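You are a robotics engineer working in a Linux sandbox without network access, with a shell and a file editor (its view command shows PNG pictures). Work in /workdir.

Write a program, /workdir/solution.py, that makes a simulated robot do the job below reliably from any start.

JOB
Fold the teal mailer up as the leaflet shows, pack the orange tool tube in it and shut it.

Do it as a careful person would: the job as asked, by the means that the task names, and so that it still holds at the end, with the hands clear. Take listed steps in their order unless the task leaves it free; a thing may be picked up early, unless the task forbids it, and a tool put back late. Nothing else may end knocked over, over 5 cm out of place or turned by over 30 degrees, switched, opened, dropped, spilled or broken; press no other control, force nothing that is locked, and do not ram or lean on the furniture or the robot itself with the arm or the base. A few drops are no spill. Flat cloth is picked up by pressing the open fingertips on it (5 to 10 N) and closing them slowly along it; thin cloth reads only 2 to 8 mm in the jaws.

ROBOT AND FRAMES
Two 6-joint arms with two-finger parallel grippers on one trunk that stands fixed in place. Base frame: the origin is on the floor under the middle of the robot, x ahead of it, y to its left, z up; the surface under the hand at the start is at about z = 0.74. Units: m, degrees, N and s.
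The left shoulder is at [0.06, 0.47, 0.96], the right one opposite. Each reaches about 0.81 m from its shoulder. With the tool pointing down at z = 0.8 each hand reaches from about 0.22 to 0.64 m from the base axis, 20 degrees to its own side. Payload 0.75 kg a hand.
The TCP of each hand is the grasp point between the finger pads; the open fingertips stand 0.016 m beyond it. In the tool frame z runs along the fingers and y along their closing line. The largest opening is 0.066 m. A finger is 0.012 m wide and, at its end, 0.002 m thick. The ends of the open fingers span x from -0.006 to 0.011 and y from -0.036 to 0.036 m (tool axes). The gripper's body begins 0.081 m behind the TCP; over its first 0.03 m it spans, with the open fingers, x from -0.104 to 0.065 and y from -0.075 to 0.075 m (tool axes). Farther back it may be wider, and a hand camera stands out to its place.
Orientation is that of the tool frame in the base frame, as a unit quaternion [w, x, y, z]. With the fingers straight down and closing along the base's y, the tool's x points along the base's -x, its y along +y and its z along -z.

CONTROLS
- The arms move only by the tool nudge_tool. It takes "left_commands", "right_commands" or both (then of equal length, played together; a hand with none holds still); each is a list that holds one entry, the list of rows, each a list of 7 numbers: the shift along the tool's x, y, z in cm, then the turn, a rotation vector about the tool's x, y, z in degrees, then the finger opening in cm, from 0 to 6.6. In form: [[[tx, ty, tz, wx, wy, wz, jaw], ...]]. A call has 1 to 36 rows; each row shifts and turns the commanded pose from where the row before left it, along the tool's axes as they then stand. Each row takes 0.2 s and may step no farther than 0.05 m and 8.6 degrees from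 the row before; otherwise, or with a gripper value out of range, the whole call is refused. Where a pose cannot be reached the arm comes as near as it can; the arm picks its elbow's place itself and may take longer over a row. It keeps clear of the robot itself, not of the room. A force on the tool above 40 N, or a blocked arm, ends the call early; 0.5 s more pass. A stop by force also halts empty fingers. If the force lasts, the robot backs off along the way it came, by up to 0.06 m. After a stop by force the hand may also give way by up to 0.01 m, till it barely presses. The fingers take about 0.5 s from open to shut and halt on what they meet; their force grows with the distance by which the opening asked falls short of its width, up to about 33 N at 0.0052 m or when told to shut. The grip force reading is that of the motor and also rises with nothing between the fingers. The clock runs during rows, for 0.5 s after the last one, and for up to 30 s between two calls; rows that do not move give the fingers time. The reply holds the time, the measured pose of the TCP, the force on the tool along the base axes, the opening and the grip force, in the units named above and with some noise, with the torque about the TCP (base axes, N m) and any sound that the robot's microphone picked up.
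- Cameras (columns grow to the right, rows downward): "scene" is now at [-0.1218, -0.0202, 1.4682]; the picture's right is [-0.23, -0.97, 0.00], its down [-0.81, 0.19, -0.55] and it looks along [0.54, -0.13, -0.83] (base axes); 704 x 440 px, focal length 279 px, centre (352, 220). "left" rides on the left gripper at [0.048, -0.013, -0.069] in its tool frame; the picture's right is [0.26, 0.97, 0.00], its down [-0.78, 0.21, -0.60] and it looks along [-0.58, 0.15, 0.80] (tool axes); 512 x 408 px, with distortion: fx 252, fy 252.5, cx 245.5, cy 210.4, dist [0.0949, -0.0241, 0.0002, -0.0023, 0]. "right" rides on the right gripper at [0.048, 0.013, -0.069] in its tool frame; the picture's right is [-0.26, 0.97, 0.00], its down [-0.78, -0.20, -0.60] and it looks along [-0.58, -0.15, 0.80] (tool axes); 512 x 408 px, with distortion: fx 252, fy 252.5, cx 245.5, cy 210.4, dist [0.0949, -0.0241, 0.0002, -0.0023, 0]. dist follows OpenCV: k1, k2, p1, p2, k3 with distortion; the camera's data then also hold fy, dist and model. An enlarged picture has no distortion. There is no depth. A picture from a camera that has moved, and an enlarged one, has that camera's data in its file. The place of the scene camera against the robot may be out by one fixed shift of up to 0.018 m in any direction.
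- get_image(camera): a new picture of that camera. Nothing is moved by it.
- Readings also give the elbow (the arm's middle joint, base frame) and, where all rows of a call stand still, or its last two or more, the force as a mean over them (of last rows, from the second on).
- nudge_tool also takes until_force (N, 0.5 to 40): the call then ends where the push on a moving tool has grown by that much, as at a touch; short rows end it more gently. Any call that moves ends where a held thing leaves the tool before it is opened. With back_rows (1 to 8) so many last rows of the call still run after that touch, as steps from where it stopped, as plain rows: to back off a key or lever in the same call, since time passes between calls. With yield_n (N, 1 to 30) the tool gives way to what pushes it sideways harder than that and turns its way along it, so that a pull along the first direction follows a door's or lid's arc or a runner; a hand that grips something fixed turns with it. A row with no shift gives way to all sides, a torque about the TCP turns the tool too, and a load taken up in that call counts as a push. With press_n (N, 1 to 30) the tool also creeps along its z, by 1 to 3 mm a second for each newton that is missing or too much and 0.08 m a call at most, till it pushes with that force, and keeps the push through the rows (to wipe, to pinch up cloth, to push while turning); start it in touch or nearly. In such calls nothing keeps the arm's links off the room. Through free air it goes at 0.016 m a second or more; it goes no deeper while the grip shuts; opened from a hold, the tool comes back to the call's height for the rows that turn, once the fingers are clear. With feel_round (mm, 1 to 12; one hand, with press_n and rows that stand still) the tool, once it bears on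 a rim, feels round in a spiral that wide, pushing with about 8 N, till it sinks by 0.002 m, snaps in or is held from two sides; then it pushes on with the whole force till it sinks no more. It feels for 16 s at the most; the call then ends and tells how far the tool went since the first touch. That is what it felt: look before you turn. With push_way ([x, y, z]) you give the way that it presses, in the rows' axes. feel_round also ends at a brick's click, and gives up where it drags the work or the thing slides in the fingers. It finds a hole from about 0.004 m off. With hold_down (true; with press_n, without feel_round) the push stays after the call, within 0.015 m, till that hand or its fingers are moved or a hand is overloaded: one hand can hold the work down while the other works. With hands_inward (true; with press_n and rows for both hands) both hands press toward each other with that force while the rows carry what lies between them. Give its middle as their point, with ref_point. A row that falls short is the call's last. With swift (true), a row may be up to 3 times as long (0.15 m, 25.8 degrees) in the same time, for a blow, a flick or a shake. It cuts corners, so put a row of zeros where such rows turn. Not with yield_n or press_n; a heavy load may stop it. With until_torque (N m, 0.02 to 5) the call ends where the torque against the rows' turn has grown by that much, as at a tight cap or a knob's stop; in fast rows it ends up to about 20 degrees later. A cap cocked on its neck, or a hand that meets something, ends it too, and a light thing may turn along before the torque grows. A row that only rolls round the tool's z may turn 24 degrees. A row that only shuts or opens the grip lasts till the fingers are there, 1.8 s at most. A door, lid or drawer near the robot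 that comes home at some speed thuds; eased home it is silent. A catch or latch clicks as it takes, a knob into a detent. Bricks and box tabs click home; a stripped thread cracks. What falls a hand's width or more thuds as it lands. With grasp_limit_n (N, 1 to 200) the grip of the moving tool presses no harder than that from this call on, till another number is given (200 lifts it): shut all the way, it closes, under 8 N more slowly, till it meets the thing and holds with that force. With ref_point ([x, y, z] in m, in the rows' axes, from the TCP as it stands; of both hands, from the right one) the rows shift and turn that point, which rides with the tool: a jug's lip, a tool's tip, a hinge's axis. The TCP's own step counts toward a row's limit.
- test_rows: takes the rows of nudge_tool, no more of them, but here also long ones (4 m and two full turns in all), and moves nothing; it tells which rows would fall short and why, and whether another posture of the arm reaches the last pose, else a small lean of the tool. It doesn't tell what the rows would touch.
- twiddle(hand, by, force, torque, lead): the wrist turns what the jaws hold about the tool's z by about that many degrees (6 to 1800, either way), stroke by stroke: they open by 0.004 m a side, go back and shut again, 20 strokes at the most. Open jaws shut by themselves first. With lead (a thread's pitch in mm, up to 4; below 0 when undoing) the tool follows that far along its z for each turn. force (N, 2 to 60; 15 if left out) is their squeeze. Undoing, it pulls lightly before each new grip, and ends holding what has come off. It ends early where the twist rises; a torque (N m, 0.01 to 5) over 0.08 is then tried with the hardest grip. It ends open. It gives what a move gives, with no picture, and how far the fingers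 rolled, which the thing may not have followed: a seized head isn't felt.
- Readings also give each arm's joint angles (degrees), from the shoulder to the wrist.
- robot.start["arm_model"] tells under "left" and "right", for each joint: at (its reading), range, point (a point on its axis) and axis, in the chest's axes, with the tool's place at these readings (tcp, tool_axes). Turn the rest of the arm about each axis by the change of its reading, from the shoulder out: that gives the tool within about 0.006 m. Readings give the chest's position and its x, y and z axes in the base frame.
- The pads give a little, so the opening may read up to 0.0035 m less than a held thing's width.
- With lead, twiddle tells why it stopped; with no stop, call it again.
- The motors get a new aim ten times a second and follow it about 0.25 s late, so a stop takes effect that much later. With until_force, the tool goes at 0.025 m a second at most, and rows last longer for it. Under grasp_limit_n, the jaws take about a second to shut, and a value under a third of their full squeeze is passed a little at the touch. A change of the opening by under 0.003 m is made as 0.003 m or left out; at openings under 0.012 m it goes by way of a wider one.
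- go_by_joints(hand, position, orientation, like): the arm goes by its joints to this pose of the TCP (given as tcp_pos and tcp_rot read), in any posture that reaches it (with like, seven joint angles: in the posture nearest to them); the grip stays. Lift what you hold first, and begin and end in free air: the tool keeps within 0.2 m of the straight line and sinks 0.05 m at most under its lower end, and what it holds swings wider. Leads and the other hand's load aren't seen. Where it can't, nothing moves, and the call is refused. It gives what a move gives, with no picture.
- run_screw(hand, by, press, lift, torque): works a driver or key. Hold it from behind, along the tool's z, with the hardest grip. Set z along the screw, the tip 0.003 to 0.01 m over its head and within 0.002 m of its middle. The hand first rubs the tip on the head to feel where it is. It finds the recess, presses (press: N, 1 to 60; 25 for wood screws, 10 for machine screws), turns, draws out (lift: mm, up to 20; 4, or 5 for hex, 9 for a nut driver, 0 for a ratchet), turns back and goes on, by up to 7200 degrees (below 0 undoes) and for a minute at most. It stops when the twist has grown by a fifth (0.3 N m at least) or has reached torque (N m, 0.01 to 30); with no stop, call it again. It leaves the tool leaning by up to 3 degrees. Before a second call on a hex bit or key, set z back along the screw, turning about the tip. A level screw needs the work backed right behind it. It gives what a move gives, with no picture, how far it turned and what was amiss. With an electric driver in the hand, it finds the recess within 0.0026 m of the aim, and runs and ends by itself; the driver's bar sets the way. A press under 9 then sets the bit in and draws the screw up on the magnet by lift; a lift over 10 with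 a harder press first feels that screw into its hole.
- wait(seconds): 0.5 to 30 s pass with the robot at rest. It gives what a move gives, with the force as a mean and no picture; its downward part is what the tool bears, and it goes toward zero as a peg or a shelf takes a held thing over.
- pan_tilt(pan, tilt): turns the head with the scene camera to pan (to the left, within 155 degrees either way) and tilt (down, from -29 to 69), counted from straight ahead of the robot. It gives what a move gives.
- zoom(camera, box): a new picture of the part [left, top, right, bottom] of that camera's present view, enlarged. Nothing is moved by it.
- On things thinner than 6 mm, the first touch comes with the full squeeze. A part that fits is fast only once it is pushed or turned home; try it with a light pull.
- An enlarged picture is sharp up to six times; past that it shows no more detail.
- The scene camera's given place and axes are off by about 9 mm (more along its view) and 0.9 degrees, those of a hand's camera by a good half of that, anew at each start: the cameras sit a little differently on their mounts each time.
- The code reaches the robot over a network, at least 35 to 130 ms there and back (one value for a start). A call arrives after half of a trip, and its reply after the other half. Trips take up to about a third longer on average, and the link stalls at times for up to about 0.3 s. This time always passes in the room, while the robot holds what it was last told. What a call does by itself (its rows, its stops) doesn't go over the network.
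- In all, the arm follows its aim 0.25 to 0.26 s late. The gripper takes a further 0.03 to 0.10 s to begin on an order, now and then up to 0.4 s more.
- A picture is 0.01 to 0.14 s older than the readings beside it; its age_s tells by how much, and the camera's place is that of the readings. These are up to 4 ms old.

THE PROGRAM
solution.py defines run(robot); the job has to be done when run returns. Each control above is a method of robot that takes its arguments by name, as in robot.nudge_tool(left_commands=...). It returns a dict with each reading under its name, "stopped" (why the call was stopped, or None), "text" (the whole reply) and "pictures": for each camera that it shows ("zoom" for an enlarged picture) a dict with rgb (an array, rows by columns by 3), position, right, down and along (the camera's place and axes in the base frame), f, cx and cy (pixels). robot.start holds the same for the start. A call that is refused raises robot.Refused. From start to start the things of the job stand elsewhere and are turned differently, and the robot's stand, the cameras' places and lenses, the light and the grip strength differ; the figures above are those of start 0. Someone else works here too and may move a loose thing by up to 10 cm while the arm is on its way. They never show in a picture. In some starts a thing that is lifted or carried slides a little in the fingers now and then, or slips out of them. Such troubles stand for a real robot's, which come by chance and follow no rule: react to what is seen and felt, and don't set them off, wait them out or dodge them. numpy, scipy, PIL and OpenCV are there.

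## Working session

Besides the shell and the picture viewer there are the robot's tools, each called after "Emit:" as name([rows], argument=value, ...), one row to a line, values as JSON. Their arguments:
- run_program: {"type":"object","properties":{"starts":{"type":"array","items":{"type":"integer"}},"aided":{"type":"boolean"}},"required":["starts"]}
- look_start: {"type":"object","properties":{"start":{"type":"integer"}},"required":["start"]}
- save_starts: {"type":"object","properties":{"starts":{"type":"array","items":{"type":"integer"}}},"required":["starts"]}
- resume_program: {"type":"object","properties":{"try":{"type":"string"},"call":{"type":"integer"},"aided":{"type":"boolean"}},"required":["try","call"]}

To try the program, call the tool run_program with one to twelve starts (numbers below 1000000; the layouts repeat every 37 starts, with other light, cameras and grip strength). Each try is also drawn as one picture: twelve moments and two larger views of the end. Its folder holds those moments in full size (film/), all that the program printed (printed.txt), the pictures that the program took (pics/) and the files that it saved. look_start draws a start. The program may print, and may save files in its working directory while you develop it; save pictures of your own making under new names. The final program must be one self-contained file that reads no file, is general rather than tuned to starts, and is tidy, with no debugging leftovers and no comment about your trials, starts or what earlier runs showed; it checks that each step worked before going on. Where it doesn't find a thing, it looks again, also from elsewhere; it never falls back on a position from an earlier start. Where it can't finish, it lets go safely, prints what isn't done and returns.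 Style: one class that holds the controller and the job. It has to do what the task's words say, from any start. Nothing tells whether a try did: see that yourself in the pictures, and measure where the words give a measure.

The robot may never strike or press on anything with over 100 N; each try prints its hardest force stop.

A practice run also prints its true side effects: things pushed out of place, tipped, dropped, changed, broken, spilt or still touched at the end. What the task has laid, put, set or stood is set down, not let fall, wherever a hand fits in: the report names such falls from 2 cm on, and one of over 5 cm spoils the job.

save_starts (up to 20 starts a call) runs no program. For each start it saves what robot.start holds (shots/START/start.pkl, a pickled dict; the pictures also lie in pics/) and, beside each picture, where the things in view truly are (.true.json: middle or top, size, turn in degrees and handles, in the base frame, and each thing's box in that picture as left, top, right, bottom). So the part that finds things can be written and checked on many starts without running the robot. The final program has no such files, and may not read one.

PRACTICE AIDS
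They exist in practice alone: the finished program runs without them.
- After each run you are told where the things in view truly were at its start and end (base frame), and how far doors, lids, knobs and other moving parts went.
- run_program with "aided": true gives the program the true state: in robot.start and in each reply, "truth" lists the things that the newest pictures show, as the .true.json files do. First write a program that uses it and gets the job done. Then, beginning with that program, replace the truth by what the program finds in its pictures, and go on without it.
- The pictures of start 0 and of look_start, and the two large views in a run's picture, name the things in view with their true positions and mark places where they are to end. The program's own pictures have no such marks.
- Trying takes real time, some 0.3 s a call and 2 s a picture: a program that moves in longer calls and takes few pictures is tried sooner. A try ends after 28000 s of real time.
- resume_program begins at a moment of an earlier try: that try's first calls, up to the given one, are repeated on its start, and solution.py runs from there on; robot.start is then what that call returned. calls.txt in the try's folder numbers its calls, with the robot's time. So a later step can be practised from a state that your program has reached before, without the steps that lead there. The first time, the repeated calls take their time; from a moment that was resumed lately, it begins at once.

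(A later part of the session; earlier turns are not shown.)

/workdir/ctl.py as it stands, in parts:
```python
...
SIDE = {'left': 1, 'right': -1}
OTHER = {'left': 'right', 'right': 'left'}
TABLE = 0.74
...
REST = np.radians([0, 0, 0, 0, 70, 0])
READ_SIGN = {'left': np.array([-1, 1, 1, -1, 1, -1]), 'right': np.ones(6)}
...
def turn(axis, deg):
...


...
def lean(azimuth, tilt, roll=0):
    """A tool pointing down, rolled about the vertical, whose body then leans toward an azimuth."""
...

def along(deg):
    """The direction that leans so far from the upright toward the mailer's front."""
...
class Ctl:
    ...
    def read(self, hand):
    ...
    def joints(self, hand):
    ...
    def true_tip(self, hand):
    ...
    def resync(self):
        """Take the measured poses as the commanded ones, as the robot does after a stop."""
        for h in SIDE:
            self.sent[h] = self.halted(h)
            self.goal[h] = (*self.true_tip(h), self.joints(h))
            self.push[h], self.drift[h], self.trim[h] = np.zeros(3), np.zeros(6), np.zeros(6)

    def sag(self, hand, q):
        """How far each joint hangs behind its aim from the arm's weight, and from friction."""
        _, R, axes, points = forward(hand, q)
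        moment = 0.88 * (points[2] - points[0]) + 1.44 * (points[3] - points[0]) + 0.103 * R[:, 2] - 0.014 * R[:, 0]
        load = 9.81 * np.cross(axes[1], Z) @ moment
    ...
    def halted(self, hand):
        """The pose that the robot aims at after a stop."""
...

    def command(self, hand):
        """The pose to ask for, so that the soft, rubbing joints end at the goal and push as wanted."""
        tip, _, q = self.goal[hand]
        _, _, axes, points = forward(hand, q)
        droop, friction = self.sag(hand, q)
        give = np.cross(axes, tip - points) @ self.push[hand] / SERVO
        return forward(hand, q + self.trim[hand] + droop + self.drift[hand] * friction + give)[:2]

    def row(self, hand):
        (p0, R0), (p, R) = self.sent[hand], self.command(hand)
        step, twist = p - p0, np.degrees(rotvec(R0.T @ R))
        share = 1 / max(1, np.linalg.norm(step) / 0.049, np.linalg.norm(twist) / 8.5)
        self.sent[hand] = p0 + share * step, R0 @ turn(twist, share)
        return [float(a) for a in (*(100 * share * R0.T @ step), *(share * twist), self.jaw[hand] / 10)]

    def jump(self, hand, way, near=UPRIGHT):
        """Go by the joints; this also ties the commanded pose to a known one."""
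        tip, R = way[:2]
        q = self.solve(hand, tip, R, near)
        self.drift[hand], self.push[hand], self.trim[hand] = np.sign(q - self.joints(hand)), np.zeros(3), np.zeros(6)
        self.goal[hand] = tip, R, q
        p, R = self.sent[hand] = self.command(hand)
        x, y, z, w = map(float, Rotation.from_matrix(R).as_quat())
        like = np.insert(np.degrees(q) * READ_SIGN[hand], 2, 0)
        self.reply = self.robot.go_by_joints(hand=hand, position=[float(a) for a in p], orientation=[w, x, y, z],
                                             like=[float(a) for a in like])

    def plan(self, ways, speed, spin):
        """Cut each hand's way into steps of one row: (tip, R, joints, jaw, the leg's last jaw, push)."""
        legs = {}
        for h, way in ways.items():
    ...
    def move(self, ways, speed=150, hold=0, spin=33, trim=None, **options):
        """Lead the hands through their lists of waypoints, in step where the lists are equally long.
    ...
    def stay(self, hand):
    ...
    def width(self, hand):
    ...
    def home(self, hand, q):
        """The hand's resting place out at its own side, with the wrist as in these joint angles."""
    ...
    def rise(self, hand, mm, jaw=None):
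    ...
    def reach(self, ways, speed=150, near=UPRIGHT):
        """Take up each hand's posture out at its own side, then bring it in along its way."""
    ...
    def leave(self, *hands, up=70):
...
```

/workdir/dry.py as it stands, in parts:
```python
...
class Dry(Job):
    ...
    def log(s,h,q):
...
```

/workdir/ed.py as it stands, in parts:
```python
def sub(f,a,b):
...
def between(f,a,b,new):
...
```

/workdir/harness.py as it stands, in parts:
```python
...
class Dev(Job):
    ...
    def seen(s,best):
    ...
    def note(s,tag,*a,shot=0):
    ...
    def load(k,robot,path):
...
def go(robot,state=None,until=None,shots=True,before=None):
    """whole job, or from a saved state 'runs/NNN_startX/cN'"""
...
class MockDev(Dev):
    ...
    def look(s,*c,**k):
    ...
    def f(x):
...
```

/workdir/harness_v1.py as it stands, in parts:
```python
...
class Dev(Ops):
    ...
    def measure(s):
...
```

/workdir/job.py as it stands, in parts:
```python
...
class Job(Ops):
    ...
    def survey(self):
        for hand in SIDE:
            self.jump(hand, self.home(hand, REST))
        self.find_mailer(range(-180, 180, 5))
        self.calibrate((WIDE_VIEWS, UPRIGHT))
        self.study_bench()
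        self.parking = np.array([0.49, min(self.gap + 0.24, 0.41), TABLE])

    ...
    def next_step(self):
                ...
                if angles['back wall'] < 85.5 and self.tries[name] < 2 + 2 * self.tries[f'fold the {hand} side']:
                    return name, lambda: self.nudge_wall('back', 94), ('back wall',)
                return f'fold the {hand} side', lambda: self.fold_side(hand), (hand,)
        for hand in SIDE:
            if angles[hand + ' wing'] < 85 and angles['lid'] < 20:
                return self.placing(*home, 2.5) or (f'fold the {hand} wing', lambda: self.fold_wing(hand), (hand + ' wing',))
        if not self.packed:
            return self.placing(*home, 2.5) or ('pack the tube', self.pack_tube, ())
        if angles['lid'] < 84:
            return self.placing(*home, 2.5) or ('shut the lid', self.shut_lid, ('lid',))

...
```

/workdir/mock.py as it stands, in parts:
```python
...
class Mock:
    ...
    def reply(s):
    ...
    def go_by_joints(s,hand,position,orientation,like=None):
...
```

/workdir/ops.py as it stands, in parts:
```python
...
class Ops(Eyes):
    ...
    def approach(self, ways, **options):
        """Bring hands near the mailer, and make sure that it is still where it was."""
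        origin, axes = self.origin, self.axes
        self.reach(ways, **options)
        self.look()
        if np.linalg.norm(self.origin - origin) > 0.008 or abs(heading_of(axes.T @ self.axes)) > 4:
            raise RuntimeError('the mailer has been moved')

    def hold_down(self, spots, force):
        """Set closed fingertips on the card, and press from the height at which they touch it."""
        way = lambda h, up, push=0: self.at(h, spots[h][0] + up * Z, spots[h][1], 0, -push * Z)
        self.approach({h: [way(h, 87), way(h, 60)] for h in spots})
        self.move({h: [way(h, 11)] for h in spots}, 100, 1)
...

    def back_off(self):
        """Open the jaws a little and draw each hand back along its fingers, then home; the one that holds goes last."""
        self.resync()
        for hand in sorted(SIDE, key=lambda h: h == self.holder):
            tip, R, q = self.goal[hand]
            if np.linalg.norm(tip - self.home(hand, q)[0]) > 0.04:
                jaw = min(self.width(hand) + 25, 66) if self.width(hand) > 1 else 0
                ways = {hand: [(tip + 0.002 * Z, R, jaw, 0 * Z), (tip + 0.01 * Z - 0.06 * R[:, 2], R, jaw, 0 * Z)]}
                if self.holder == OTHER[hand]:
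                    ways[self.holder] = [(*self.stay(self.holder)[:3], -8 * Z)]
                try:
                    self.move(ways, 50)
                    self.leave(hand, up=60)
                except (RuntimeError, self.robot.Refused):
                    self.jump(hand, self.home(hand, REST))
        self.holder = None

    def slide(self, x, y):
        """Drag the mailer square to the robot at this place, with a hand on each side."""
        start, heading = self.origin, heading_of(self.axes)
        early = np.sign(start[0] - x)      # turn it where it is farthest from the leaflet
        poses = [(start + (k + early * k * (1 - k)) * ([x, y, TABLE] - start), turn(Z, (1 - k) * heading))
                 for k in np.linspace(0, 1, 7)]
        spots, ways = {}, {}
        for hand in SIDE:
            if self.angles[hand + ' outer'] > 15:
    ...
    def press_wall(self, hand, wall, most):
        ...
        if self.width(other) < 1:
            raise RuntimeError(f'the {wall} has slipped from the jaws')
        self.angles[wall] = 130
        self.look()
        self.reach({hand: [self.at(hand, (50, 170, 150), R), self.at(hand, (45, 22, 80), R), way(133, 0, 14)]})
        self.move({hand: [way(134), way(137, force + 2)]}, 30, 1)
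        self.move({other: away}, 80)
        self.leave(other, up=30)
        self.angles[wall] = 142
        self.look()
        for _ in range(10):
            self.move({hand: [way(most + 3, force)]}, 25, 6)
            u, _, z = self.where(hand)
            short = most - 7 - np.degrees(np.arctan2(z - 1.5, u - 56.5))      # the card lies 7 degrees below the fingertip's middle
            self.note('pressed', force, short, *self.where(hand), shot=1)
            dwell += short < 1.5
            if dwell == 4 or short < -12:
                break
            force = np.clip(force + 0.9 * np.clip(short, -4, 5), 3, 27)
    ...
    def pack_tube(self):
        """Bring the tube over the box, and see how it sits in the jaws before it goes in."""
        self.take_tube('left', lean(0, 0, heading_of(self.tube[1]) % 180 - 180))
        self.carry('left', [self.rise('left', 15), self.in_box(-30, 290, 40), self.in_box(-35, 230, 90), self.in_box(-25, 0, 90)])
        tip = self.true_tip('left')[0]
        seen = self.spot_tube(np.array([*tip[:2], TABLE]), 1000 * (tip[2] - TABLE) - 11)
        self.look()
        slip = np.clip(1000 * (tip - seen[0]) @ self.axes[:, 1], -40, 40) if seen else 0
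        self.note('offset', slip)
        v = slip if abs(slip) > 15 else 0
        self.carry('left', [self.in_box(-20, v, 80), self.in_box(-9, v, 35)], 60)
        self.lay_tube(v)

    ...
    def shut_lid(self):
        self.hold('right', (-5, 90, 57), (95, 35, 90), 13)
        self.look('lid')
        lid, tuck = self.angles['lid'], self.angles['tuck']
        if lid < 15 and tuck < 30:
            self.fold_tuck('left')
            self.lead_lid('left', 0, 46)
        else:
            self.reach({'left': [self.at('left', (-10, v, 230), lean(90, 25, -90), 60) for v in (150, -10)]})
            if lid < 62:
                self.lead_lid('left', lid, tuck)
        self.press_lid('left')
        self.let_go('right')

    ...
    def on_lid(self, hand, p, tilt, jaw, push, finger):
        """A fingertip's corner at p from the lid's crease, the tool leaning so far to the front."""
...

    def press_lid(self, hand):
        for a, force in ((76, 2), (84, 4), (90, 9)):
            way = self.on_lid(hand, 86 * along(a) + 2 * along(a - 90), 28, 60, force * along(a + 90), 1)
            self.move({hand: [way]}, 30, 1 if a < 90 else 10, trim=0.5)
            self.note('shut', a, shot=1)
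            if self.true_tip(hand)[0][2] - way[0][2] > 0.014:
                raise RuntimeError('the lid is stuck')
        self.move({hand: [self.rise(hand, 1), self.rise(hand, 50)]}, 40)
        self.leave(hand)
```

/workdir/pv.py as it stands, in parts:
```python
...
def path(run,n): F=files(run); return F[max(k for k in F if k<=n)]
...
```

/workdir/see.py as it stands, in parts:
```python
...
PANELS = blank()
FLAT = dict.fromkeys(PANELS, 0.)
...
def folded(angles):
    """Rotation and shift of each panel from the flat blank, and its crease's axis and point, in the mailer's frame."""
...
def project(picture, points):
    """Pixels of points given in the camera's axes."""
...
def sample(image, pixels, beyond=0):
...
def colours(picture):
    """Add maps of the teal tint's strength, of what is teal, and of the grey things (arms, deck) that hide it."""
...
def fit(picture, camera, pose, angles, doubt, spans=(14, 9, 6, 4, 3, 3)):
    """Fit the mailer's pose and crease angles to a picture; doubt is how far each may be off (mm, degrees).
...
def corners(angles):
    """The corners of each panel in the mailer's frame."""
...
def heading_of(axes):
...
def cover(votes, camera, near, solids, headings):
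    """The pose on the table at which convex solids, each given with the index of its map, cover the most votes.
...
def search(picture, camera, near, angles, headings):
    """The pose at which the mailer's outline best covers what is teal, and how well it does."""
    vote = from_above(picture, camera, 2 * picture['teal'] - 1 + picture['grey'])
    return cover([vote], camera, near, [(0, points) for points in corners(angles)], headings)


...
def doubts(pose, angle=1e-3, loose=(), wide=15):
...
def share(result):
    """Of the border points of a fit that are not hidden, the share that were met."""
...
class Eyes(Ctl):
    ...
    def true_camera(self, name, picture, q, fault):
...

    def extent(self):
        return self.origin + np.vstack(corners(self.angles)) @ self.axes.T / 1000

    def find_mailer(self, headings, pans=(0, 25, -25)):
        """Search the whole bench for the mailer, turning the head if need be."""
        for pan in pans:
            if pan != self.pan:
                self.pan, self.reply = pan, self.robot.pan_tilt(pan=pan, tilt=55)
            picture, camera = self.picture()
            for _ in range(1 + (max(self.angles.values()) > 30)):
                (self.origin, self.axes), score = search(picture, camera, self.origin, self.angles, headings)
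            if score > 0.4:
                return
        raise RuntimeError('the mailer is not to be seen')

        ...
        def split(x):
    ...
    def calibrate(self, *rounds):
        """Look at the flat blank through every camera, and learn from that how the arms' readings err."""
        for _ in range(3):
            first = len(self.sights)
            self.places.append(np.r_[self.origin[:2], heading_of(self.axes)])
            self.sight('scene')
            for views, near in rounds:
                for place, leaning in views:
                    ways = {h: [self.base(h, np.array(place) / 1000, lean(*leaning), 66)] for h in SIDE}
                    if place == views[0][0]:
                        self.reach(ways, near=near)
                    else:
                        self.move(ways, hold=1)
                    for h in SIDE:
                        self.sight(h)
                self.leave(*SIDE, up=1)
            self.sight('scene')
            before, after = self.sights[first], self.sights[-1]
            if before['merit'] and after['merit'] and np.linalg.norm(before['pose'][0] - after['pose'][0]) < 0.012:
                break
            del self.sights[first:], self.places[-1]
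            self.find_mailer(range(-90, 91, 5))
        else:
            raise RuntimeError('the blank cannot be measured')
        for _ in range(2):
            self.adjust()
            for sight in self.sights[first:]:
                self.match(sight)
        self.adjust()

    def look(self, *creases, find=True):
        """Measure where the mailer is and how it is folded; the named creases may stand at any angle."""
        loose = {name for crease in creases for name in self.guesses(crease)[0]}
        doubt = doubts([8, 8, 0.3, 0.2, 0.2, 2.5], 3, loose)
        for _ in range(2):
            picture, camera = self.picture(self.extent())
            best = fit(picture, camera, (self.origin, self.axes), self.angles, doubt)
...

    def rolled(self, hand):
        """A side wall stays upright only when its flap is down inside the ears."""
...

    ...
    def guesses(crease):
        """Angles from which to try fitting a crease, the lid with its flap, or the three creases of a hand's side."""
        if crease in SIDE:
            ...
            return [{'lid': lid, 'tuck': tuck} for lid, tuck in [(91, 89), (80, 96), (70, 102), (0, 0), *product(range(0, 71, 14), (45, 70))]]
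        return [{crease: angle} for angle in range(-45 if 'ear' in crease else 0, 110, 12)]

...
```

```bash
cd /workdir && K="bw fw" W=100 ./lg.sh 060_start6 147 237 "pry|pried|under|up |in |arc"; echo; K="bw fw lo lt li" W=120 ./lg.sh 060_start6 441 456; echo == 9; K="bw fw lo lt li ro rt ri" W=140 ./lg.sh 060_start9 449 663 "roll (58|85)|under|free|pry|open"
```

```text
#147 look 293 -4 -6 sh0.85 M[3 2 0] -0 | bw=91
#148 look 294 -4 -6 sh0.85 M[3 2 -1] -0 | bw=91
#149 STEP slide the mailer
#153 look 294 -4 -6 sh0.85 M[3 2 -1] -0 | bw=91?
#161 look 298 -5 -6 sh0.85 M[3 2 -1] 1 | bw=91?
#162 STEP slide the mailer
#166 look 298 -5 -6 sh0.85 M[3 2 -1] 1 | bw=91?
#170 look 410 -1 -1 sh0.91 M[2 3 0] 0 | bw=87
#172 look 420 0 -0 sh0.91 M[1 3 1] 0 | bw=87
#176 look 419 1 0 sh0.88 M[2 2 -1] -0 | bw=87?
#177 STEP raise the front wall
#180 look 419 1 0 sh0.87 M[2 2 0] -0 | bw=87
#184 look 419 1 0 sh0.88 M[2 2 0] -0 | bw=87
#194 look 420 -2 1 sh0.91 M[2 2 0] -0 | bw=87
#212 grip 71.4 74.1 46.2 2.4 | bw=87 fw=64 M[5 1 0] -3 lerr[7 -2 8] rerr[4 -4 1]
#217 alone 55.5 75.1 49.9 | bw=86 fw=82 M[10 5 1] -0 lerr[7 -2 6]
#218 tipped 27.9 77.8 40.1 2.4 lerr[-2 1 8]
#219 look 424 4 1 sh0.91 M[1 2 0] 0 | fw=130(126) bw=87
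#225 look 429 6 -1 sh0.05 M[48 48 0] -2 | fw=142(76) bw=89(82)
#227 look 477 51 -3 sh0.89 M[0 2 1] 0 | fw=142(76) bw=83
#229 pressed 8 -28.4 23.5 28.3 4.7 | bw=81 fw=76 M[53 23 0] 5 rerr[-5 -6 -16]
#233 look 476 49 2 sh0.07 M[55 20 0] 0 | fw=12(74) bw=84?
#235 look 532 69 2 sh0.76 M[-1 2 0] 0 | fw=72(74) bw=83?
#236 look 532 69 2 sh0.76 M[-1 2 0] 0 | fw=72(74) bw=83?
#237 STEP slide the mailer

#444 look 384 18 3 sh0.76 M[1 2 0] 0 | fw=82? bw=90?
#445 STEP fold the left side
#448 look 384 37 4 sh0.75 M[1 2 -1] -0 | fw=82(84) bw=91
#451 look 384 37 4 sh0.76 M[2 1 -1] -0 | fw=82? bw=91?
#452 STEP slide the mailer
#456 look 384 37 4 sh0.75 M[1 2 -1] -0 | fw=82? bw=91? li=4(0)
== 9
#452 look 386 47 2 sh0.85 M[-2 -5 -1] -0 | fw=83? bw=91?
#453 STEP fold the left side
#456 look 391 74 3 sh0.54 M[-2 0 0] -0 | fw=83 bw=93(92)
#458 look 391 80 3 sh0.82 M[-2 -6 0] -0 | fw=84 bw=91
#461 look 390 80 3 sh0.86 M[-2 -5 -1] -0 | fw=83 bw=90
#462 STEP slide the mailer
#466 look 390 80 3 sh0.83 M[-2 -5 -1] -0 | fw=83? bw=90?
#470 look 390 50 0 sh0.82 M[-1 -5 0] -0 | fw=84? bw=88
#472 look 387 44 -0 sh0.83 M[-2 -5 -1] 0 | fw=84? bw=88?
#476 look 388 44 -0 sh0.82 M[-2 -5 -1] 0 | fw=84? bw=88?
#477 STEP fold the left side
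#480 look 388 44 -0 sh0.84 M[-2 -5 -1] 0 | fw=84 bw=88
#484 look 389 46 -0 sh0.83 M[-2 -5 -1] 0 | fw=83 bw=88
#491 pried | bw=89 fw=85 li=15 lt=34 M[-1 -9 0] 0 lerr[0 3 -1] rerr[-2 -3 2]
#494 look 389 42 -0 sh0.87 M[-1 -5 -1] 0 | fw=84 bw=88 lt=8(12) li=7(1)
#499 up -10.2 102 42.6 | bw=89 fw=85 lo=84 lt=14 M[-2 -5 0] 0 rerr[-2 -3 2]
#505 roll 74 48 -26.4 85.2 96.2 | bw=89 fw=85 li=5 lo=88 lt=19 M[-2 -5 0] 0 rerr[-2 -3 2]
#509 roll 87 110 -27.3 47.6 49.2 | bw=89 fw=85 li=12 lo=91 lt=91 M[-2 -5 0] 0 rerr[-2 -3 2]
#511 roll 87 140 -26.1 57.5 31.1 | bw=89 fw=85 li=39 lo=91 lt=95 M[-1 -6 0] 0 rerr[-2 -3 2]
#514 roll 88 158 -25.3 67.9 23 | bw=89 fw=86 li=57 lo=89 lt=98 M[-1 -7 0] 0 lerr[1 -1 4] rerr[-1 -4 2]
#516 pinch -26.4 85.7 23.1 18.2 | bw=89 fw=86 li=77 lo=89 lt=87 M[-2 -6 1] 0 lerr[0 -4 4] rerr[-2 -3 2]
#518 pinch -26.4 87 24.1 15.9 | bw=89 fw=86 li=88 lo=89 lt=80 M[-1 -6 1] 0 lerr[0 -3 3] rerr[-2 -3 2]
#520 pinch -26.1 88.9 24.9 12 | bw=89 fw=86 li=103 lo=89 lt=71 M[-1 -6 1] 0 rerr[-2 -4 2]
#522 shear -26.2 88.9 17.9 12.5 | bw=89 fw=86 li=104 lo=89 lt=71 M[-2 -6 0] 0 rerr[-3 -3 1]
#527 seated -16.3 89.2 56.9 | bw=87 fw=86 li=63 lo=61 lt=56 M[-2 -6 0] 0 rerr[-3 -3 1]
#532 look 390 42 0 sh0.84 M[-3 -5 -1] -0 | fw=85? bw=86? lo=51 lt=61(55) li=56(61)
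#533 STEP fold the left side
#536 look 390 41 0 sh0.85 M[-3 -4 -1] -0 | fw=85 bw=87 lo=50 lt=61? li=56(61)
#540 look 391 43 0 sh0.85 M[-3 -5 -1] -0 | fw=85 bw=87 lo=50 lt=61? li=56(61)
#546 roll 74 48 -26 85.5 96.1 | bw=87 fw=86 li=61 lo=74 lt=55 M[-3 -6 0] -0
#550 roll 87 110 -28.4 46.4 48.9 | bw=87 fw=86 li=60 lo=90 lt=55 M[-3 -7 0] -0 lerr[-2 -3 0] rerr[-3 -2 1]
#552 roll 87 140 -26.9 56.9 28.3 | bw=87 fw=86 li=73 lo=90 lt=68 M[-3 -8 0] -0
#554 roll 88 158 -26.1 65.4 22.4 | bw=87 fw=86 li=80 lo=90 lt=76 M[-2 -9 0] -0 lerr[0 -4 3] rerr[-2 -4 1]
#556 pinch -25.7 87.7 21.4 8.8 | bw=87 fw=86 li=111 lo=90 lt=69 M[-2 -9 1] -0 rerr[-2 -4 1]
#558 shear -26.2 88.3 12.9 9.6 | bw=87 fw=86 li=99 lo=90 lt=81 M[-2 -9 0] -0 rerr[-2 -3 1] heard: click, click
#563 seated -15.9 88.2 58 | bw=88 fw=88 li=92 lo=90 lt=89 M[-2 -8 0] -0 rerr[-2 -3 1]
#568 look 391 40 0 sh0.81 M[-2 -5 -1] -0 | fw=87? bw=88? lo=89 lt=41(88) li=45(92)
#569 STEP fold the right side
#572 look 391 40 0 sh0.82 M[-2 -5 -1] -0 | fw=87 bw=87 lo=89 lt=92(88) li=87(92)
#576 look 393 39 0 sh0.82 M[-3 -5 -1] -0 | fw=87 bw=87 lo=89 lt=92(88) li=87(92)
#583 pried | bw=88 fw=88 li=92 lo=89 lt=88 ri=16 rt=31 M[-3 2 0] -0 lerr[-2 4 1]
#586 look 392 46 -0 sh0.83 M[-2 -5 -1] 0 | fw=87(88) bw=87 lo=89 lt=92(88) li=87(92) rt=10 ri=5(2)
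#591 up -8.4 102.8 41.4 | bw=88 fw=88 li=92 lo=89 lt=88 ri=3 ro=84 rt=12 M[-2 -5 0] -1 lerr[-2 4 1]
#597 roll 74 48 -26.9 86.3 94.9 | bw=88 fw=88 li=92 lo=89 lt=88 ri=5 ro=89 rt=16 M[-2 -5 0] -1 lerr[-2 4 1]
#601 roll 87 110 -25.6 48.5 50.1 | bw=88 fw=88 li=92 lo=89 lt=88 ri=13 ro=91 rt=90 M[-2 -4 0] -1 lerr[-2 4 1]
#604 roll 87 140 -25.2 58.2 30.9 | bw=88 fw=88 li=92 lo=89 lt=88 ri=35 ro=91 rt=98 M[-2 -4 0] -1 lerr[-1 4 1]
#607 roll 88 158 -25 69.7 21.6 | bw=88 fw=88 li=92 lo=89 lt=88 ri=59 ro=90 rt=99 M[-1 -2 0] -1 lerr[-1 5 1]
#609 pinch -26.4 87.1 22.2 19.2 | bw=88 fw=88 li=92 lo=89 lt=88 ri=74 ro=89 rt=89 M[-2 -4 1] -1 lerr[-2 4 1] rerr[0 3 3]
#611 pinch -26.9 89.3 23.6 15.1 | bw=88 fw=88 li=92 lo=89 lt=88 ri=92 ro=89 rt=77 M[-3 -4 1] -1 lerr[-2 3 1]
#613 pinch -26.5 89.8 24 13.8 | bw=88 fw=88 li=92 lo=89 lt=88 ri=98 ro=89 rt=74 M[-2 -4 1] -1 lerr[-2 4 1]
#615 shear -27.1 90.7 20.2 13.8 | bw=88 fw=88 li=92 lo=89 lt=88 ri=99 ro=89 rt=73 M[-3 -5 0] -1 lerr[-3 3 1]
#620 seated -16.6 88.2 58.5 | bw=88 fw=88 li=92 lo=89 lt=88 ri=67 ro=51 rt=54 M[-3 -5 0] -1 lerr[-3 3 1]
#625 look 392 46 -1 sh0.83 M[-3 -6 0] -0 | fw=87? bw=88? lo=89? lt=92(88) li=87? ro=51 rt=63(54) ri=49(57)
#626 STEP fold the right side
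#629 look 392 47 -1 sh0.85 M[-3 -6 0] -0 | fw=87 bw=88 lo=89 lt=92(88) li=87(92) ro=50? rt=63? ri=49(57)
#633 look 392 46 -1 sh0.86 M[-2 -6 0] -0 | fw=87 bw=88 lo=89 lt=92(88) li=87(92) ro=50 rt=63? ri=49(57)
#639 roll 74 48 -28.2 86.2 95.8 | bw=88 fw=88 li=92 lo=90 lt=88 ri=57 ro=76 rt=54 M[-3 -5 0] -0
#643 roll 87 110 -27.5 48.8 47.8 | bw=88 fw=88 li=92 lo=90 lt=88 ri=57 ro=90 rt=54 M[-3 -4 0] -0
#645 roll 87 140 -27.7 58.6 28.1 | bw=88 fw=88 li=92 lo=90 lt=88 ri=71 ro=86 rt=71 M[-2 -2 0] -0 lerr[0 4 1]
#648 roll 88 158 -27.4 67.4 19.2 | bw=88 fw=88 li=92 lo=90 lt=88 ri=78 ro=90 rt=81 M[-2 -1 0] -0 lerr[0 4 1]
#650 pinch -26.6 89.1 19.1 9.1 | bw=88 fw=88 li=92 lo=90 lt=88 ri=110 ro=90 rt=70 M[-2 -1 1] -0 lerr[0 4 1]
#652 shear -28.2 89.4 12.1 9.6 | bw=88 fw=88 li=92 lo=90 lt=88 ri=100 ro=90 rt=80 M[-2 -1 0] -0 lerr[-1 4 1] heard: click, click
#657 seated -16 87.3 58.1 | bw=89 fw=89 li=92 lo=90 lt=88 ri=86 ro=90 rt=95 M[-3 -1 0] -0 lerr[-1 4 1]
#662 look 392 50 -0 sh0.84 M[-3 -6 0] -1 | fw=88? bw=89? lo=89 lt=92(88) li=87(92) ro=89? rt=91(94) ri=90?
#663 STEP fold the left wing
```

```bash
cd /workdir && cat ed.py && cp ops.py ops_v5.py && cp see.py see_v5.py && cp job.py job_v5.py && cp ctl.py ctl_v5.py && python3 - <<'EOF'
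from ed import *
import re
def rep(f,a,b):
    s=open(f).read(); assert s.count(a)==1,(f,a,s.count(a)); open(f,'w').write(s.replace(a,b))
# look with guesses for re-finding
s=open('see.py').read()
i=s.index("    def look(self, *creases"); j=s.index("    def rolled(self")
s=s[:i]+'''    def look(self, *creases):
        """Measure where the mailer is and how it is folded; the named creases may stand at any angle."""
        loose = {name for crease in creases for name in self.guesses(crease)[0]}
        doubt = doubts([8, 8, 0.3, 0.2, 0.2, 2.5], 3, loose)
        shapes = [self.angles] + [{**self.angles, **self.guesses(crease)[0]} for crease in creases[:1]]
        for shape in (None, *shapes):
            pose = self.origin, self.axes
            if shape:
                pose = search(*self.picture(), self.origin, shape, heading_of(self.axes) + np.arange(-45, 46, 5))[0]
            view = self.picture(self.extent(pose))
            best = fit(*view, pose, shape or self.angles, doubt)
            for crease in creases:
                pose, angles = best[:2]
                best = max(best, *(fit(*view, pose, {**angles, **guess}, doubt, (12, 7, 4, 3))
                                   for guess in self.guesses(crease)), key=merit)
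            best = fit(*view, *best[:2], doubts([4, 4, 0.3, 0.2, 0.2, 1], 2), (4, 3, 3))
            self.seen(best)
            if share(best) > 0.6:
                break
        else:
            raise RuntimeError('the mailer is not to be seen')
        (origin, axes), angles, spread = best[0], best[1], dict(zip(PANELS, np.diag(best[4])[6:]))
        self.origin, self.axes = np.array([*origin[:2], TABLE]), turn(Z, heading_of(axes))
        self.angles.update({name: angles[name] for name in PANELS if name in loose or spread[name] < 2})
        for hand in filter(self.rolled, SIDE):
            self.angles.update({hand + ' top': 92, hand + ' inner': 87})
        if 'lid' in loose and angles['lid'] > 48:
            self.angles['lid'] = lid_angle(*view, (origin, axes))
            self.note('lid', self.angles['lid'])

'''+s[j:]
open('see.py','w').write(s)
rep('see.py','''    def extent(self):
        return self.origin + np.vstack(corners(self.angles)) @ self.axes.T / 1000
''','''    def extent(self, pose=None):
        origin, axes = pose or (self.origin, self.axes)
        return origin + np.vstack(corners(self.angles)) @ axes.T / 1000
''')
rep('see.py','''    def find_mailer(self, headings, pans=(0, 25, -25)):
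        """Search the whole bench for the mailer, turning the head if need be."""
        for pan in pans:
            if pan != self.pan:
                self.pan, self.reply = pan, self.robot.pan_tilt(pan=pan, tilt=55)
            picture, camera = self.picture()
            for _ in range(1 + (max(self.angles.values()) > 30)):
                (self.origin, self.axes), score = search(picture, camera, self.origin, self.angles, headings)
            if score > 0.4:
                return
''','''    def find_blank(self, headings):
        """Search the whole bench for the flat mailer, turning the head if need be."""
        for pan in (0, 25, -25):
            if pan != self.pan:
                self.pan, self.reply = pan, self.robot.pan_tilt(pan=pan, tilt=55)
            (self.origin, self.axes), score = search(*self.picture(), self.origin, FLAT, headings)
            if score > 0.4:
                return
''')
rep('see.py',"self.find_mailer(range(-90, 91, 5))","self.find_blank(range(-90, 91, 5))")
rep('job.py',"self.find_mailer(range(-180, 180, 5))","self.find_blank(range(-180, 180, 5))")
rep('see.py','''    return cover([vote], camera, near, [(0, points) for points in corners(angles)], headings)
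''','''    for _ in range(1 + (max(angles.values()) > 30)):      # what stands up looks different from place to place
        pose, score = cover([vote], camera, near, [(0, points) for points in corners(angles)], headings)
        near = pose[0]
    return pose, score


def lid_angle(picture, camera, pose):
    """The angle of a lid that is sunk into the box's outline, from where its evenly lit top ends."""
    arc = np.arange(44, 88, 2)
    points = np.array([[111 * along(a) + [56.5, v, 54.7] for v in range(-60, 61, 5)] for a in arc])
    pixels = project(picture, (pose[0] + points @ pose[1].T / 1000 - camera[0]) @ camera[1])
    light = np.log(5 + np.median(sample(picture['rgb'][..., 1].astype('f4'), pixels), axis=1))
    steps = np.flatnonzero(np.abs(light[2:] - light[:-2]) > 0.12)
    return arc[steps[0] + 2] if len(steps) else 91
''')
rep('see.py',"return [{crease: angle} for angle in range(-45 if 'ear' in crease else 0, 110, 12)]","return [{crease: angle} for angle in (84, 96, 108, *range(-48 if 'ear' in crease else 0, 80, 12))]")
rep('see.py','"""Angles from which to try fitting a crease, the lid with its flap, or the three creases of a hand\'s side."""','"""Angles from which to fit a crease, the lid with its flap, or the creases of a hand\'s side; first as folded."""')
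# ctl: jump only commits after success
rep('ctl.py','''        self.drift[hand], self.push[hand], self.trim[hand] = np.sign(q - self.joints(hand)), np.zeros(3), np.zeros(6)
        self.goal[hand] = tip, R, q
        p, R = self.sent[hand] = self.command(hand)
        x, y, z, w = map(float, Rotation.from_matrix(R).as_quat())
        like = np.insert(np.degrees(q) * READ_SIGN[hand], 2, 0)
        self.reply = self.robot.go_by_joints(hand=hand, position=[float(a) for a in p], orientation=[w, x, y, z],
                                             like=[float(a) for a in like])
''','''        self.drift[hand], self.push[hand], self.trim[hand] = np.sign(q - self.joints(hand)), np.zeros(3), np.zeros(6)
        aim = self.command(hand, tip, q)
        x, y, z, w = map(float, Rotation.from_matrix(aim[1]).as_quat())
        like = np.insert(np.degrees(q) * READ_SIGN[hand], 2, 0)
        self.reply = self.robot.go_by_joints(hand=hand, position=[float(a) for a in aim[0]], orientation=[w, x, y, z],
                                             like=[float(a) for a in like])
        if self.reply['stopped']:
            self.resync()
            raise RuntimeError(self.reply['stopped'])
        self.sent[hand], self.goal[hand] = aim, (tip, R, q)
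''')
rep('ctl.py','''    def command(self, hand):
        """The pose to ask for, so that the soft, rubbing joints end at the goal and push as wanted."""
        tip, _, q = self.goal[hand]
''','''    def command(self, hand, tip, q):
        """The pose to ask for, so that the soft, rubbing joints end at these angles and the fingertips push as wanted."""
''')
rep('ctl.py','''self.sent[hand], self.command(hand)
''','''self.sent[hand], self.command(hand, *self.goal[hand][::2])
''')
rep('ctl.py','''        for h in SIDE:
            self.sent[h] = self.halted(h)
            self.goal[h] = (*self.true_tip(h), self.joints(h))
            self.push[h], self.drift[h], self.trim[h] = np.zeros(3), np.zeros(6), np.zeros(6)
''','''        for h in SIDE:
            self.sent[h] = self.halted(h)
            self.relax(h)

    def relax(self, hand):
        """Let the hand's next move begin where it is, without a push."""
        self.goal[hand] = (*self.true_tip(hand), self.joints(hand))
        self.push[hand], self.drift[hand], self.trim[hand] = np.zeros(3), np.zeros(6), np.zeros(6)
''')
s=open('ops.py').read()
i=s.index("    def back_off(self"); j=s.index("    def slide(self")
s=s[:i]+'''    def back_off(self):
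        """Open the jaws a little and draw each hand back along its fingers, then home; the one that holds goes last."""
        for hand, attempt in product(sorted(SIDE, key=lambda h: h == self.holder), range(4)):
            self.relax(hand)
            tip, R, q = self.goal[hand]
            if np.linalg.norm(tip - self.home(hand, q)[0]) < 0.04:
                continue
            jaw = min(self.width(hand) + 16, 66) if 1 < self.width(hand) < 28 else self.jaw[hand]
            ways = {hand: [(tip + 0.002 * Z, R, jaw, 0 * Z), (tip + 0.01 * Z - 0.06 * R[:, 2], R, jaw, 0 * Z)]}
            if self.holder == OTHER[hand]:
                ways[self.holder] = [(*self.stay(self.holder)[:3], -8 * Z)]
            try:
                if attempt < 3:
                    self.move(ways, 50)
                    self.leave(hand, up=60)
                else:
                    self.jump(hand, self.home(hand, REST))
            except (RuntimeError, self.robot.Refused) as trouble:
                print(f'While backing off: {trouble}')
        self.holder = None

'''+s[j:]
open('ops.py','w').write(s)
rep('ops.py','''        origin, axes = self.origin, self.axes
        self.reach(ways, **options)
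        self.look()
        if np.linalg.norm(self.origin - origin) > 0.008 or abs(heading_of(axes.T @ self.axes)) > 4:
            raise RuntimeError('the mailer has been moved')
''','''        self.reach(ways, **options)
        self.check_place(8, 4)

    def check_place(self, mm, degrees):
        origin, axes = self.origin, self.axes
        self.look()
        if 1000 * np.linalg.norm(self.origin - origin) > mm or abs(heading_of(axes.T @ self.axes)) > degrees:
            raise RuntimeError('the mailer has been moved')
''')
rep('ops.py','''        self.angles[wall] = 142
        self.look()
''','''        self.angles[wall] = 142
        self.check_place(25, 12)
''')
rep('ops.py',"v = slip if abs(slip) > 15 else 0","v = slip - np.clip(slip, -12, 12)      # the fingers hide much of the tube, so a small offset may be unreal")
i=s.index("    def press_lid(self")
s=open('ops.py').read(); i=s.index("    def press_lid(self")
s=s[:i]+'''    def press_lid(self, hand):
        """Lift the front finger off the tuck flap and over the front wall, while the other one pushes the lid home."""
        for a, r, tilt, jaw, force in ((75, 79, 12, 36, 2), (77, 84, 5, 50, 3), (84, 86, 4, 56, 4), (90, 86, 4, 56, 9)):
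            way = self.on_lid(hand, r * along(a) + 2 * along(a - 90), tilt, jaw, force * along(a + 90), 1)
            self.move({hand: [way]}, 30, 1 if a < 90 else 10, trim=0.5)
            self.note('shut', a, shot=1)
            if self.true_tip(hand)[0][2] - way[0][2] > 0.014:
                raise RuntimeError('the lid is stuck')
        self.move({hand: [self.rise(hand, 1), self.rise(hand, 50)]}, 40)
        self.leave(hand)
'''
open('ops.py','w').write(s)
rep('ops.py',"lean(90, 25, -90), 60) for v in (150, -10)]})","lean(90, 25, -90), 50) for v in (150, -10)]})")
rep('job.py',"if angles['lid'] < 84:","if angles['lid'] < 88:")
EOF
grep -n "find_mailer\|find=" *.py | grep -v "_v[0-9]" | head; OMP_NUM_THREADS=1 python3 dry.py lid
cat > v13.py <<'EOF'
from harness import *
import pv,glob,json
from dev import load
def state(run,n):
    d=glob.glob(f'runs/{run}*')[0]; N=[int(f.split('/c')[-1][:-4]) for f in glob.glob(d+'/c*.pkl')]; s=Dev.load(None,f'{d}/c{max(k for k in N if k<=n)}.pkl'); s.mock=True; s.seen=lambda b:print('  fit',f"{share(b):.2f} l={b[1]['lid']:.0f} t={b[1]['tuck']:.0f}",b[0][0].round(3)); s.note=lambda *a,**k:print('  ',*a); return s
def relook(run,n,*creases,wide=None):
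    s=state(run,n-1); Zm=colours(load(pv.path(run,n)))
    def picture(points=None):
        p=Zm if points is not None or wide is None else colours(load(wide)); return p,s.true_camera('scene',p,None,s.fault['scene'])
    s.picture=picture; print(run,n)
    try: s.look(*creases)
    except RuntimeError as e: print('  ',e)
    return s
if __name__=='__main__':
    import see
    f0=see.lid_angle
    def la(picture,camera,pose):
        arc=np.arange(44,92,2); points=np.array([[111*along(a)+[56.5,v,54.7] for v in range(-60,61,5)] for a in arc])
        print('  ',np.median(sample(picture['rgb'][...,1].astype('f4'),project(picture,(pose[0]+points@pose[1].T/1000-camera[0])@camera[1])),axis=1).round().astype(int)); return f0(picture,camera,pose)
    see.lid_angle=la
    relook('060_start1',663,'lid'); relook('060_start9',794,'lid'); relook('059_start3',3000,'lid')
    relook('060_start6',721,'lid',wide=sorted(glob.glob('runs/060_start6/pics/*scene.png'))[-1])
    relook('060_start2',649,'lid',wide=sorted(glob.glob('runs/060_start2/pics/*scene.png'))[-1])
EOF
OMP_NUM_THREADS=1 python3 v13.py
```

```text
def sub(f,a,b):
    s=open(f).read(); assert s.count(a)==1,(f,a,s.count(a)); open(f,'w').write(s.replace(a,b))
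def between(f,a,b,new):
    s=open(f).read(); assert s.count(a)==1,(f,a,s.count(a)); i=s.index(a); j=s.index(b,i) if b else len(s); open(f,'w').write(s[:i]+new+s[j:])
shut_lid ok 
relid 40 ok 
relid 58 ok 
relid 70 ok 
060_start1 663
  fit 0.87 l=78 t=96 [0.386 0.044 0.74 ]
   [147 145 145 145 144 144 144 142 142 140 140 140 140 138 139 139 139 139 139 139 140 140 138 126]
   lid 91
060_start9 794
  fit 0.85 l=78 t=96 [0.381 0.05  0.74 ]
   [146 145 144 143 143 143 142 141 141 140 139 138 138 138 137 137 136 137 138 138 138 138 137 127]
   lid 91
059_start3 3000
  fit 0.84 l=78 t=96 [ 0.383 -0.001  0.74 ]
   [164 164 163 163 163 163 163 163 162 160 160 160 160 159 158 159 159 159 160 160 159 162 156 140]
   lid 91
060_start6 721
  fit 0.30 l=53 t=70 [0.379 0.019 0.74 ]
  fit 0.61 l=6 t=-4 [0.247 0.017 0.74 ]
060_start2 649
  fit 0.04 l=70 t=70 [0.388 0.009 0.74 ]
  fit 0.20 l=70 t=70 [0.449 0.125 0.74 ]
  fit 0.83 l=90 t=89 [0.415 0.115 0.74 ]
   [ 60  58  59  30  60  58  35  27  38  42  47  43  52  50  76 108 109 107 109  97  17  23  19  30]
   lid 50
```

```bash
cd /workdir && python3 - <<'EOF'
from ed import *
between('see.py',"    def look(self, *creases","        (origin, axes), angles, spread = best",'''    def measure(self, pose, angles, creases, loose):
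        """Fit the mailer in a new picture from this pose and these angles, and from each guess at the named creases."""
        view, doubt = self.picture(self.extent(pose)), doubts([8, 8, 0.3, 0.2, 0.2, 2.5], 3, loose)
        best = fit(*view, pose, angles, doubt)
        for crease in creases:
            pose, angles = best[:2]
            best = max(best, *(fit(*view, pose, {**angles, **guess}, doubt, (12, 7, 4, 3))
                               for guess in self.guesses(crease)), key=merit)
        best = fit(*view, *best[:2], doubts([4, 4, 0.3, 0.2, 0.2, 1], 2), (4, 3, 3))
        self.seen(best)
        return *best, view

    def look(self, *creases):
        """Measure where the mailer is and how it is folded; the named creases may stand at any angle."""
        loose = {name for crease in creases for name in self.guesses(crease)[0]}
        best = self.measure((self.origin, self.axes), self.angles, creases, loose)
        if share(best) < 0.6:
            view, headings = self.picture(), heading_of(self.axes) + np.arange(-45, 46, 5)
            shapes = [self.angles] + [{**self.angles, **self.guesses(crease)[0]} for crease in creases[:1]]
            best = max(best, *(self.measure(search(*view, self.origin, shape, headings)[0], shape, creases, loose)
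                               for shape in shapes), key=merit)
            if share(best) < 0.55:
                raise RuntimeError('the mailer is not to be seen')
''')
sub('see.py',"lid_angle(*view, (origin, axes))","lid_angle(*best[5], (origin, axes))")
EOF
grep -n "centre the tube\|STEP shut" runs/060_start{2,6}/log.txt; ls runs/060_start2/*.pkl | tail -3; cat > solution.py <<'EOF'
import sys; sys.path.insert(0,'/workdir')
from harness import *
def run(robot):
    go(robot,'runs/060_start2/c595')
EOF
```

```text
runs/060_start2/log.txt:229:#582 904s STEP centre the tube 
runs/060_start2/log.txt:234:#596 925s STEP shut the lid 
runs/060_start6/log.txt:258:#654 1030s STEP centre the tube 
runs/060_start6/log.txt:263:#668 1052s STEP shut the lid 
runs/060_start2/c581.pkl
runs/060_start2/c595.pkl
runs/060_start2/c87.pkl
```

Emit:
resume_program(try="060_start2", call=595, aided=true)

```text
start 2: the program ran to its end; ended at 1001 s after 60 calls; force stops 0; side effects: none; picture: runs/061_start2/film.png
truly, at the start (base frame, m): teal mailer middle [0.255, -0.02, 0.742], turned -112.0 degrees; orange tool tube middle [0.431, 0.122, 0.755], turned 177.0 degrees; teal mailer inside top [0.258, -0.022, 0.743], turned -112.0 degrees; teal mailer right lid wing middle [0.371, -0.176, 0.741], turned to 0.0 degrees (shut 90.0, open 0.0); teal mailer lid middle [0.407, -0.081, 0.742], turned to -0.0 degrees (shut 90.0, open 0.0); teal mailer tuck flap middle [0.48, -0.11, 0.742], turned to -0.0 degrees (shut 90.0, open 0.0); teal mailer right back ear middle [0.288, -0.157, 0.741], turned to 0.0 degrees (shut 90.0, open 0.0); teal mailer back wall middle [0.332, -0.051, 0.742], turned to 0.0 degrees (shut 90.0, open 0.0); teal mailer left inner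 wall middle [0.321, 0.146, 0.742], turned to 0.0 degrees (shut 90.0, open 0.0); teal mailer left wall top middle [0.31, 0.119, 0.742], turned to -0.0 degrees (shut 90.0, open 0.0); teal mailer left outer wall middle [0.299, 0.091, 0.742], turned to -0.0 degrees (shut 90.0, open 0.0); teal mailer left back ear middle [0.373, 0.056, 0.742], turned to 0.0 degrees (shut 90.0, open 0.0); teal mailer left lid wing middle [0.446, 0.013, 0.742], turned to 0.0 degrees (shut 90.0, open 0.0); teal mailer left front ear middle [0.221, 0.117, 0.742], turned to -0.0 degrees (shut 90.0, open 0.0); teal mailer right outer wall middle [0.21, -0.132, 0.742], turned to -0.0 degrees (shut 90.0, open 0.0); teal mailer right inner wall middle [0.188, -0.187, 0.742], turned to -0.0 degrees (shut 90.0, open 0.0)
truly, at the end (base frame, m): teal mailer middle [0.384, 0.015, 0.741], turned -88.0 degrees; orange tool tube middle [0.378, 0.014, 0.756], turned -87.0 degrees; teal mailer inside top [0.388, 0.015, 0.743], turned -88.0 degrees; teal mailer left wall top middle [0.38, 0.105, 0.794], turned to 92.8 degrees (shut 90.0, open 0.0); teal mailer left back ear middle [0.412, 0.106, 0.766], turned to 89.5 degrees (shut 90.0, open 0.0); teal mailer left outer wall middle [0.38, 0.108, 0.768], turned to 89.5 degrees (shut 90.0, open 0.0); teal mailer left inner wall middle [0.381, 0.101, 0.768], turned to 86.4 degrees (shut 90.0, open 0.0); teal mailer left lid wing middle [0.381, 0.094, 0.773], turned to 98.2 degrees (shut 90.0, open 0.0); teal mailer right wall top middle [0.388, -0.076, 0.794], turned to 93.0 degrees (shut 90.0, open 0.0); leaflet middle [0.675, -0.082, 0.873], turned -84.0 degrees; teal mailer right outer wall middle [0.388, -0.079, 0.768], turned to 89.5 degrees (shut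 90.0, open 0.0); teal mailer right lid wing middle [0.388, -0.065, 0.773], turned to 98.2 degrees (shut 90.0, open 0.0); teal mailer right inner wall middle [0.388, -0.072, 0.768], turned to 86.3 degrees (shut 90.0, open 0.0); yellow hose plug middle [0.374, -0.439, 0.747], turned 0.0 degrees; teal mailer lid middle [0.385, 0.015, 0.792], turned to 91.4 degrees (shut 90.0, open 0.0); teal mailer back wall middle [0.44, 0.017, 0.768], turned to 91.0 degrees (shut 90.0, open 0.0)
truly, parts that move: teal mailer right lid wing turns from 90 (shut) to 0 (open) degrees: 0 at the start, -3 to 172 on the way, 98.2 at the end; teal mailer lid turns from 90 (shut) to 0 (open) degrees: -0 at the start, -3.9 to 91.4 on the way, 91.4 at the end; teal mailer tuck flap turns from 90 (shut) to 0 (open) degrees: -0 at the start, -0 to 120.1 on the way, 88.1 at the end; teal mailer right back ear turns from 90 (shut) to 0 (open) degrees: 0 at the start, -38.7 to 172 on the way, 89.5 at the end; teal mailer back wall turns from 90 (shut) to 0 (open) degrees: 0 at the start, 0 to 150.8 on the way, 91 at the end; teal mailer left inner wall turns from 90 (shut) to 0 (open) degrees: 0 at the start, 0 to 105.3 on the way, 86.4 at the end; teal mailer left wall top turns from 90 (shut) to 0 (open) degrees: -0 at the start, -0.3 to 93.5 on the way, 92.8 at the end; teal mailer left outer wall turns from 90 (shut) to 0 (open) degrees: -0 at the start, -0.1 to 90.9 on the way, 89.5 at the end
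FINISHED 1000.5
{'slide the mailer': 3, 'fold the right side': 2}
```

```bash
cd /workdir; K="l t" W=120 ./lg.sh 061 622 700; cat > solution.py <<'EOF'
import sys; sys.path.insert(0,'/workdir')
from harness import *
def before(s):
    note=s.note
    def n(tag,*a,**k):
        note(tag,*a,**k)
        if tag=='shut' and (s.tries['shut the lid'],a[0]) in((1,54),(2,74)): raise RuntimeError('sabotage')
    Dev.note_=staticmethod(n); s.__class__=type('Sab',(Dev,),dict(note=lambda self,*a,**k:Dev.note_(*a,**k),save=lambda *a:0))
def run(robot):
    go(robot,'runs/060_start2/c595',before=before)
EOF
```

```text
#622 shut 22 108 35.3 lerr[4 1 7]
#624 shut 33 108 41 | l=27 t=109 M[0 -3 0] -0 lerr[2 -1 6]
#625 shut 44 110 41 lerr[-3 -2 -5]
#629 shut 54 113 38.9 | l=52 t=120 M[1 -2 0] -0 rerr[-2 -5 -1]
#632 shut 61 113 39.2 | l=63 t=118 M[1 -2 0] -0 lerr[-1 2 -4] rerr[-2 -5 -1]
#634 shut 67 111 39.2 | l=67 t=118 M[1 -2 0] -0 rerr[-2 -5 -1]
#637 shut 71 109 39.2 | l=70 t=117 M[1 -2 0] -0 rerr[-2 -5 -1]
#641 shut 74 106 37.1 | l=72 t=116 M[0 -2 0] -0 rerr[-2 -5 -1]
#644 shut 75 | l=77 t=99 M[0 -2 0] -0 lerr[-10 -4 -2] rerr[-2 -4 -1]
#646 shut 77 | l=79 t=98 M[0 -2 0] -0 lerr[-7 -3 -3] rerr[-2 -4 -1]
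#648 shut 84 | l=85 t=95 M[0 -2 0] -0 lerr[-4 0 -2] rerr[-2 -4 -1]
#650 shut 90 | l=91 t=88 M[0 -2 0] -0 lerr[-4 1 -4] rerr[-2 -4 -2]
#655 look 384 18 2 sh0.86 M[0 -3 0] -0 | l=78? t=96?
#655 lid 91
```

Emit:
resume_program(try="060_start2", call=595, aided=true)

```text
start 2: the program ran to its end; ended at 1122 s after 154 calls; force stops 0; side effects: none; picture: runs/062_start2/film.png
truly, at the start (base frame, m): teal mailer middle [0.255, -0.02, 0.742], turned -112.0 degrees; orange tool tube middle [0.431, 0.122, 0.755], turned 177.0 degrees; teal mailer inside top [0.258, -0.022, 0.743], turned -112.0 degrees; teal mailer right lid wing middle [0.371, -0.176, 0.741], turned to 0.0 degrees (shut 90.0, open 0.0); teal mailer lid middle [0.407, -0.081, 0.742], turned to -0.0 degrees (shut 90.0, open 0.0); teal mailer tuck flap middle [0.48, -0.11, 0.742], turned to -0.0 degrees (shut 90.0, open 0.0); teal mailer right back ear middle [0.288, -0.157, 0.741], turned to 0.0 degrees (shut 90.0, open 0.0); teal mailer back wall middle [0.332, -0.051, 0.742], turned to 0.0 degrees (shut 90.0, open 0.0); teal mailer left inner wall middle [0.321, 0.146, 0.742], turned to 0.0 degrees (shut 90.0, open 0.0); teal mailer left wall top middle [0.31, 0.119, 0.742], turned to -0.0 degrees (shut 90.0, open 0.0); teal mailer left outer wall middle [0.299, 0.091, 0.742], turned to -0.0 degrees (shut 90.0, open 0.0); teal mailer left back ear middle [0.373, 0.056, 0.742], turned to 0.0 degrees (shut 90.0, open 0.0); teal mailer left lid wing middle [0.446, 0.013, 0.742], turned to 0.0 degrees (shut 90.0, open 0.0); teal mailer left front ear middle [0.221, 0.117, 0.742], turned to -0.0 degrees (shut 90.0, open 0.0); teal mailer right outer wall middle [0.21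, -0.132, 0.742], turned to -0.0 degrees (shut 90.0, open 0.0); teal mailer right inner wall middle [0.188, -0.187, 0.742], turned to -0.0 degrees (shut 90.0, open 0.0)
truly, at the end (base frame, m): teal mailer middle [0.385, 0.017, 0.741], turned -89.0 degrees; teal mailer inside top [0.389, 0.017, 0.743], turned -89.0 degrees; teal mailer left wall top middle [0.384, 0.107, 0.794], turned to 92.5 degrees (shut 90.0, open 0.0); teal mailer left outer wall middle [0.384, 0.11, 0.768], turned to 89.5 degrees (shut 90.0, open 0.0); teal mailer left inner wall middle [0.384, 0.103, 0.768], turned to 86.7 degrees (shut 90.0, open 0.0); teal mailer left lid wing middle [0.384, 0.096, 0.773], turned to 98.1 degrees (shut 90.0, open 0.0); teal mailer left front ear middle [0.352, 0.106, 0.767], turned to 89.5 degrees (shut 90.0, open 0.0); leaflet middle [0.675, -0.082, 0.873], turned -84.0 degrees; teal mailer right wall top middle [0.387, -0.074, 0.794], turned to 92.6 degrees (shut 90.0, open 0.0); teal mailer right outer wall middle [0.387, -0.077, 0.768], turned to 89.5 degrees (shut 90.0, open 0.0); teal mailer right lid wing middle [0.387, -0.063, 0.773], turned to 98.2 degrees (shut 90.0, open 0.0); teal mailer right inner wall middle [0.387, -0.07, 0.768], turned to 86.6 degrees (shut 90.0, open 0.0); yellow hose plug middle [0.374, -0.439, 0.747], turned 0.0 degrees; teal mailer lid middle [0.386, 0.017, 0.792], turned to 91.1 degrees (shut 90.0, open 0.0); teal mailer back wall middle [0.441, 0.017, 0.768], turned to 91.2 degrees (shut 90.0, open 0.0); teal mailer right front ear middle [0.355, -0.074, 0.767], turned to 89.5 degrees (shut 90.0, open 0.0)
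truly, parts that move: teal mailer right lid wing turns from 90 (shut) to 0 (open) degrees: 0 at the start, 0 to 98.3 on the way, 98.2 at the end; teal mailer lid turns from 90 (shut) to 0 (open) degrees: -0 at the start, -0.1 to 91.1 on the way, 91.1 at the end; teal mailer tuck flap turns from 90 (shut) to 0 (open) degrees: -0 at the start, -0 to 119.9 on the way, 88.4 at the end; teal mailer right back ear turns from 90 (shut) to 0 (open) degrees: 0 at the start, 0 to 0 on the way, 0 at the end; teal mailer back wall turns from 90 (shut) to 0 (open) degrees: 0 at the start, 0 to 91.5 on the way, 91.2 at the end; teal mailer left inner wall turns from 90 (shut) to 0 (open) degrees: 0 at the start, 0 to 86.7 on the way, 86.7 at the end; teal mailer left wall top turns from 90 (shut) to 0 (open) degrees: -0 at the start, -0 to 92.9 on the way, 92.5 at the end; teal mailer left outer wall turns from 90 (shut) to 0 (open) degrees: -0 at the start, -0 to 89.5 on the way, 89.5 at the end
While trying to shut the lid: sabotage
While trying to shut the lid: sabotage
FINISHED 1122.1
{'slide the mailer': 3, 'fold the right side': 2, 'shut the lid': 4}
```

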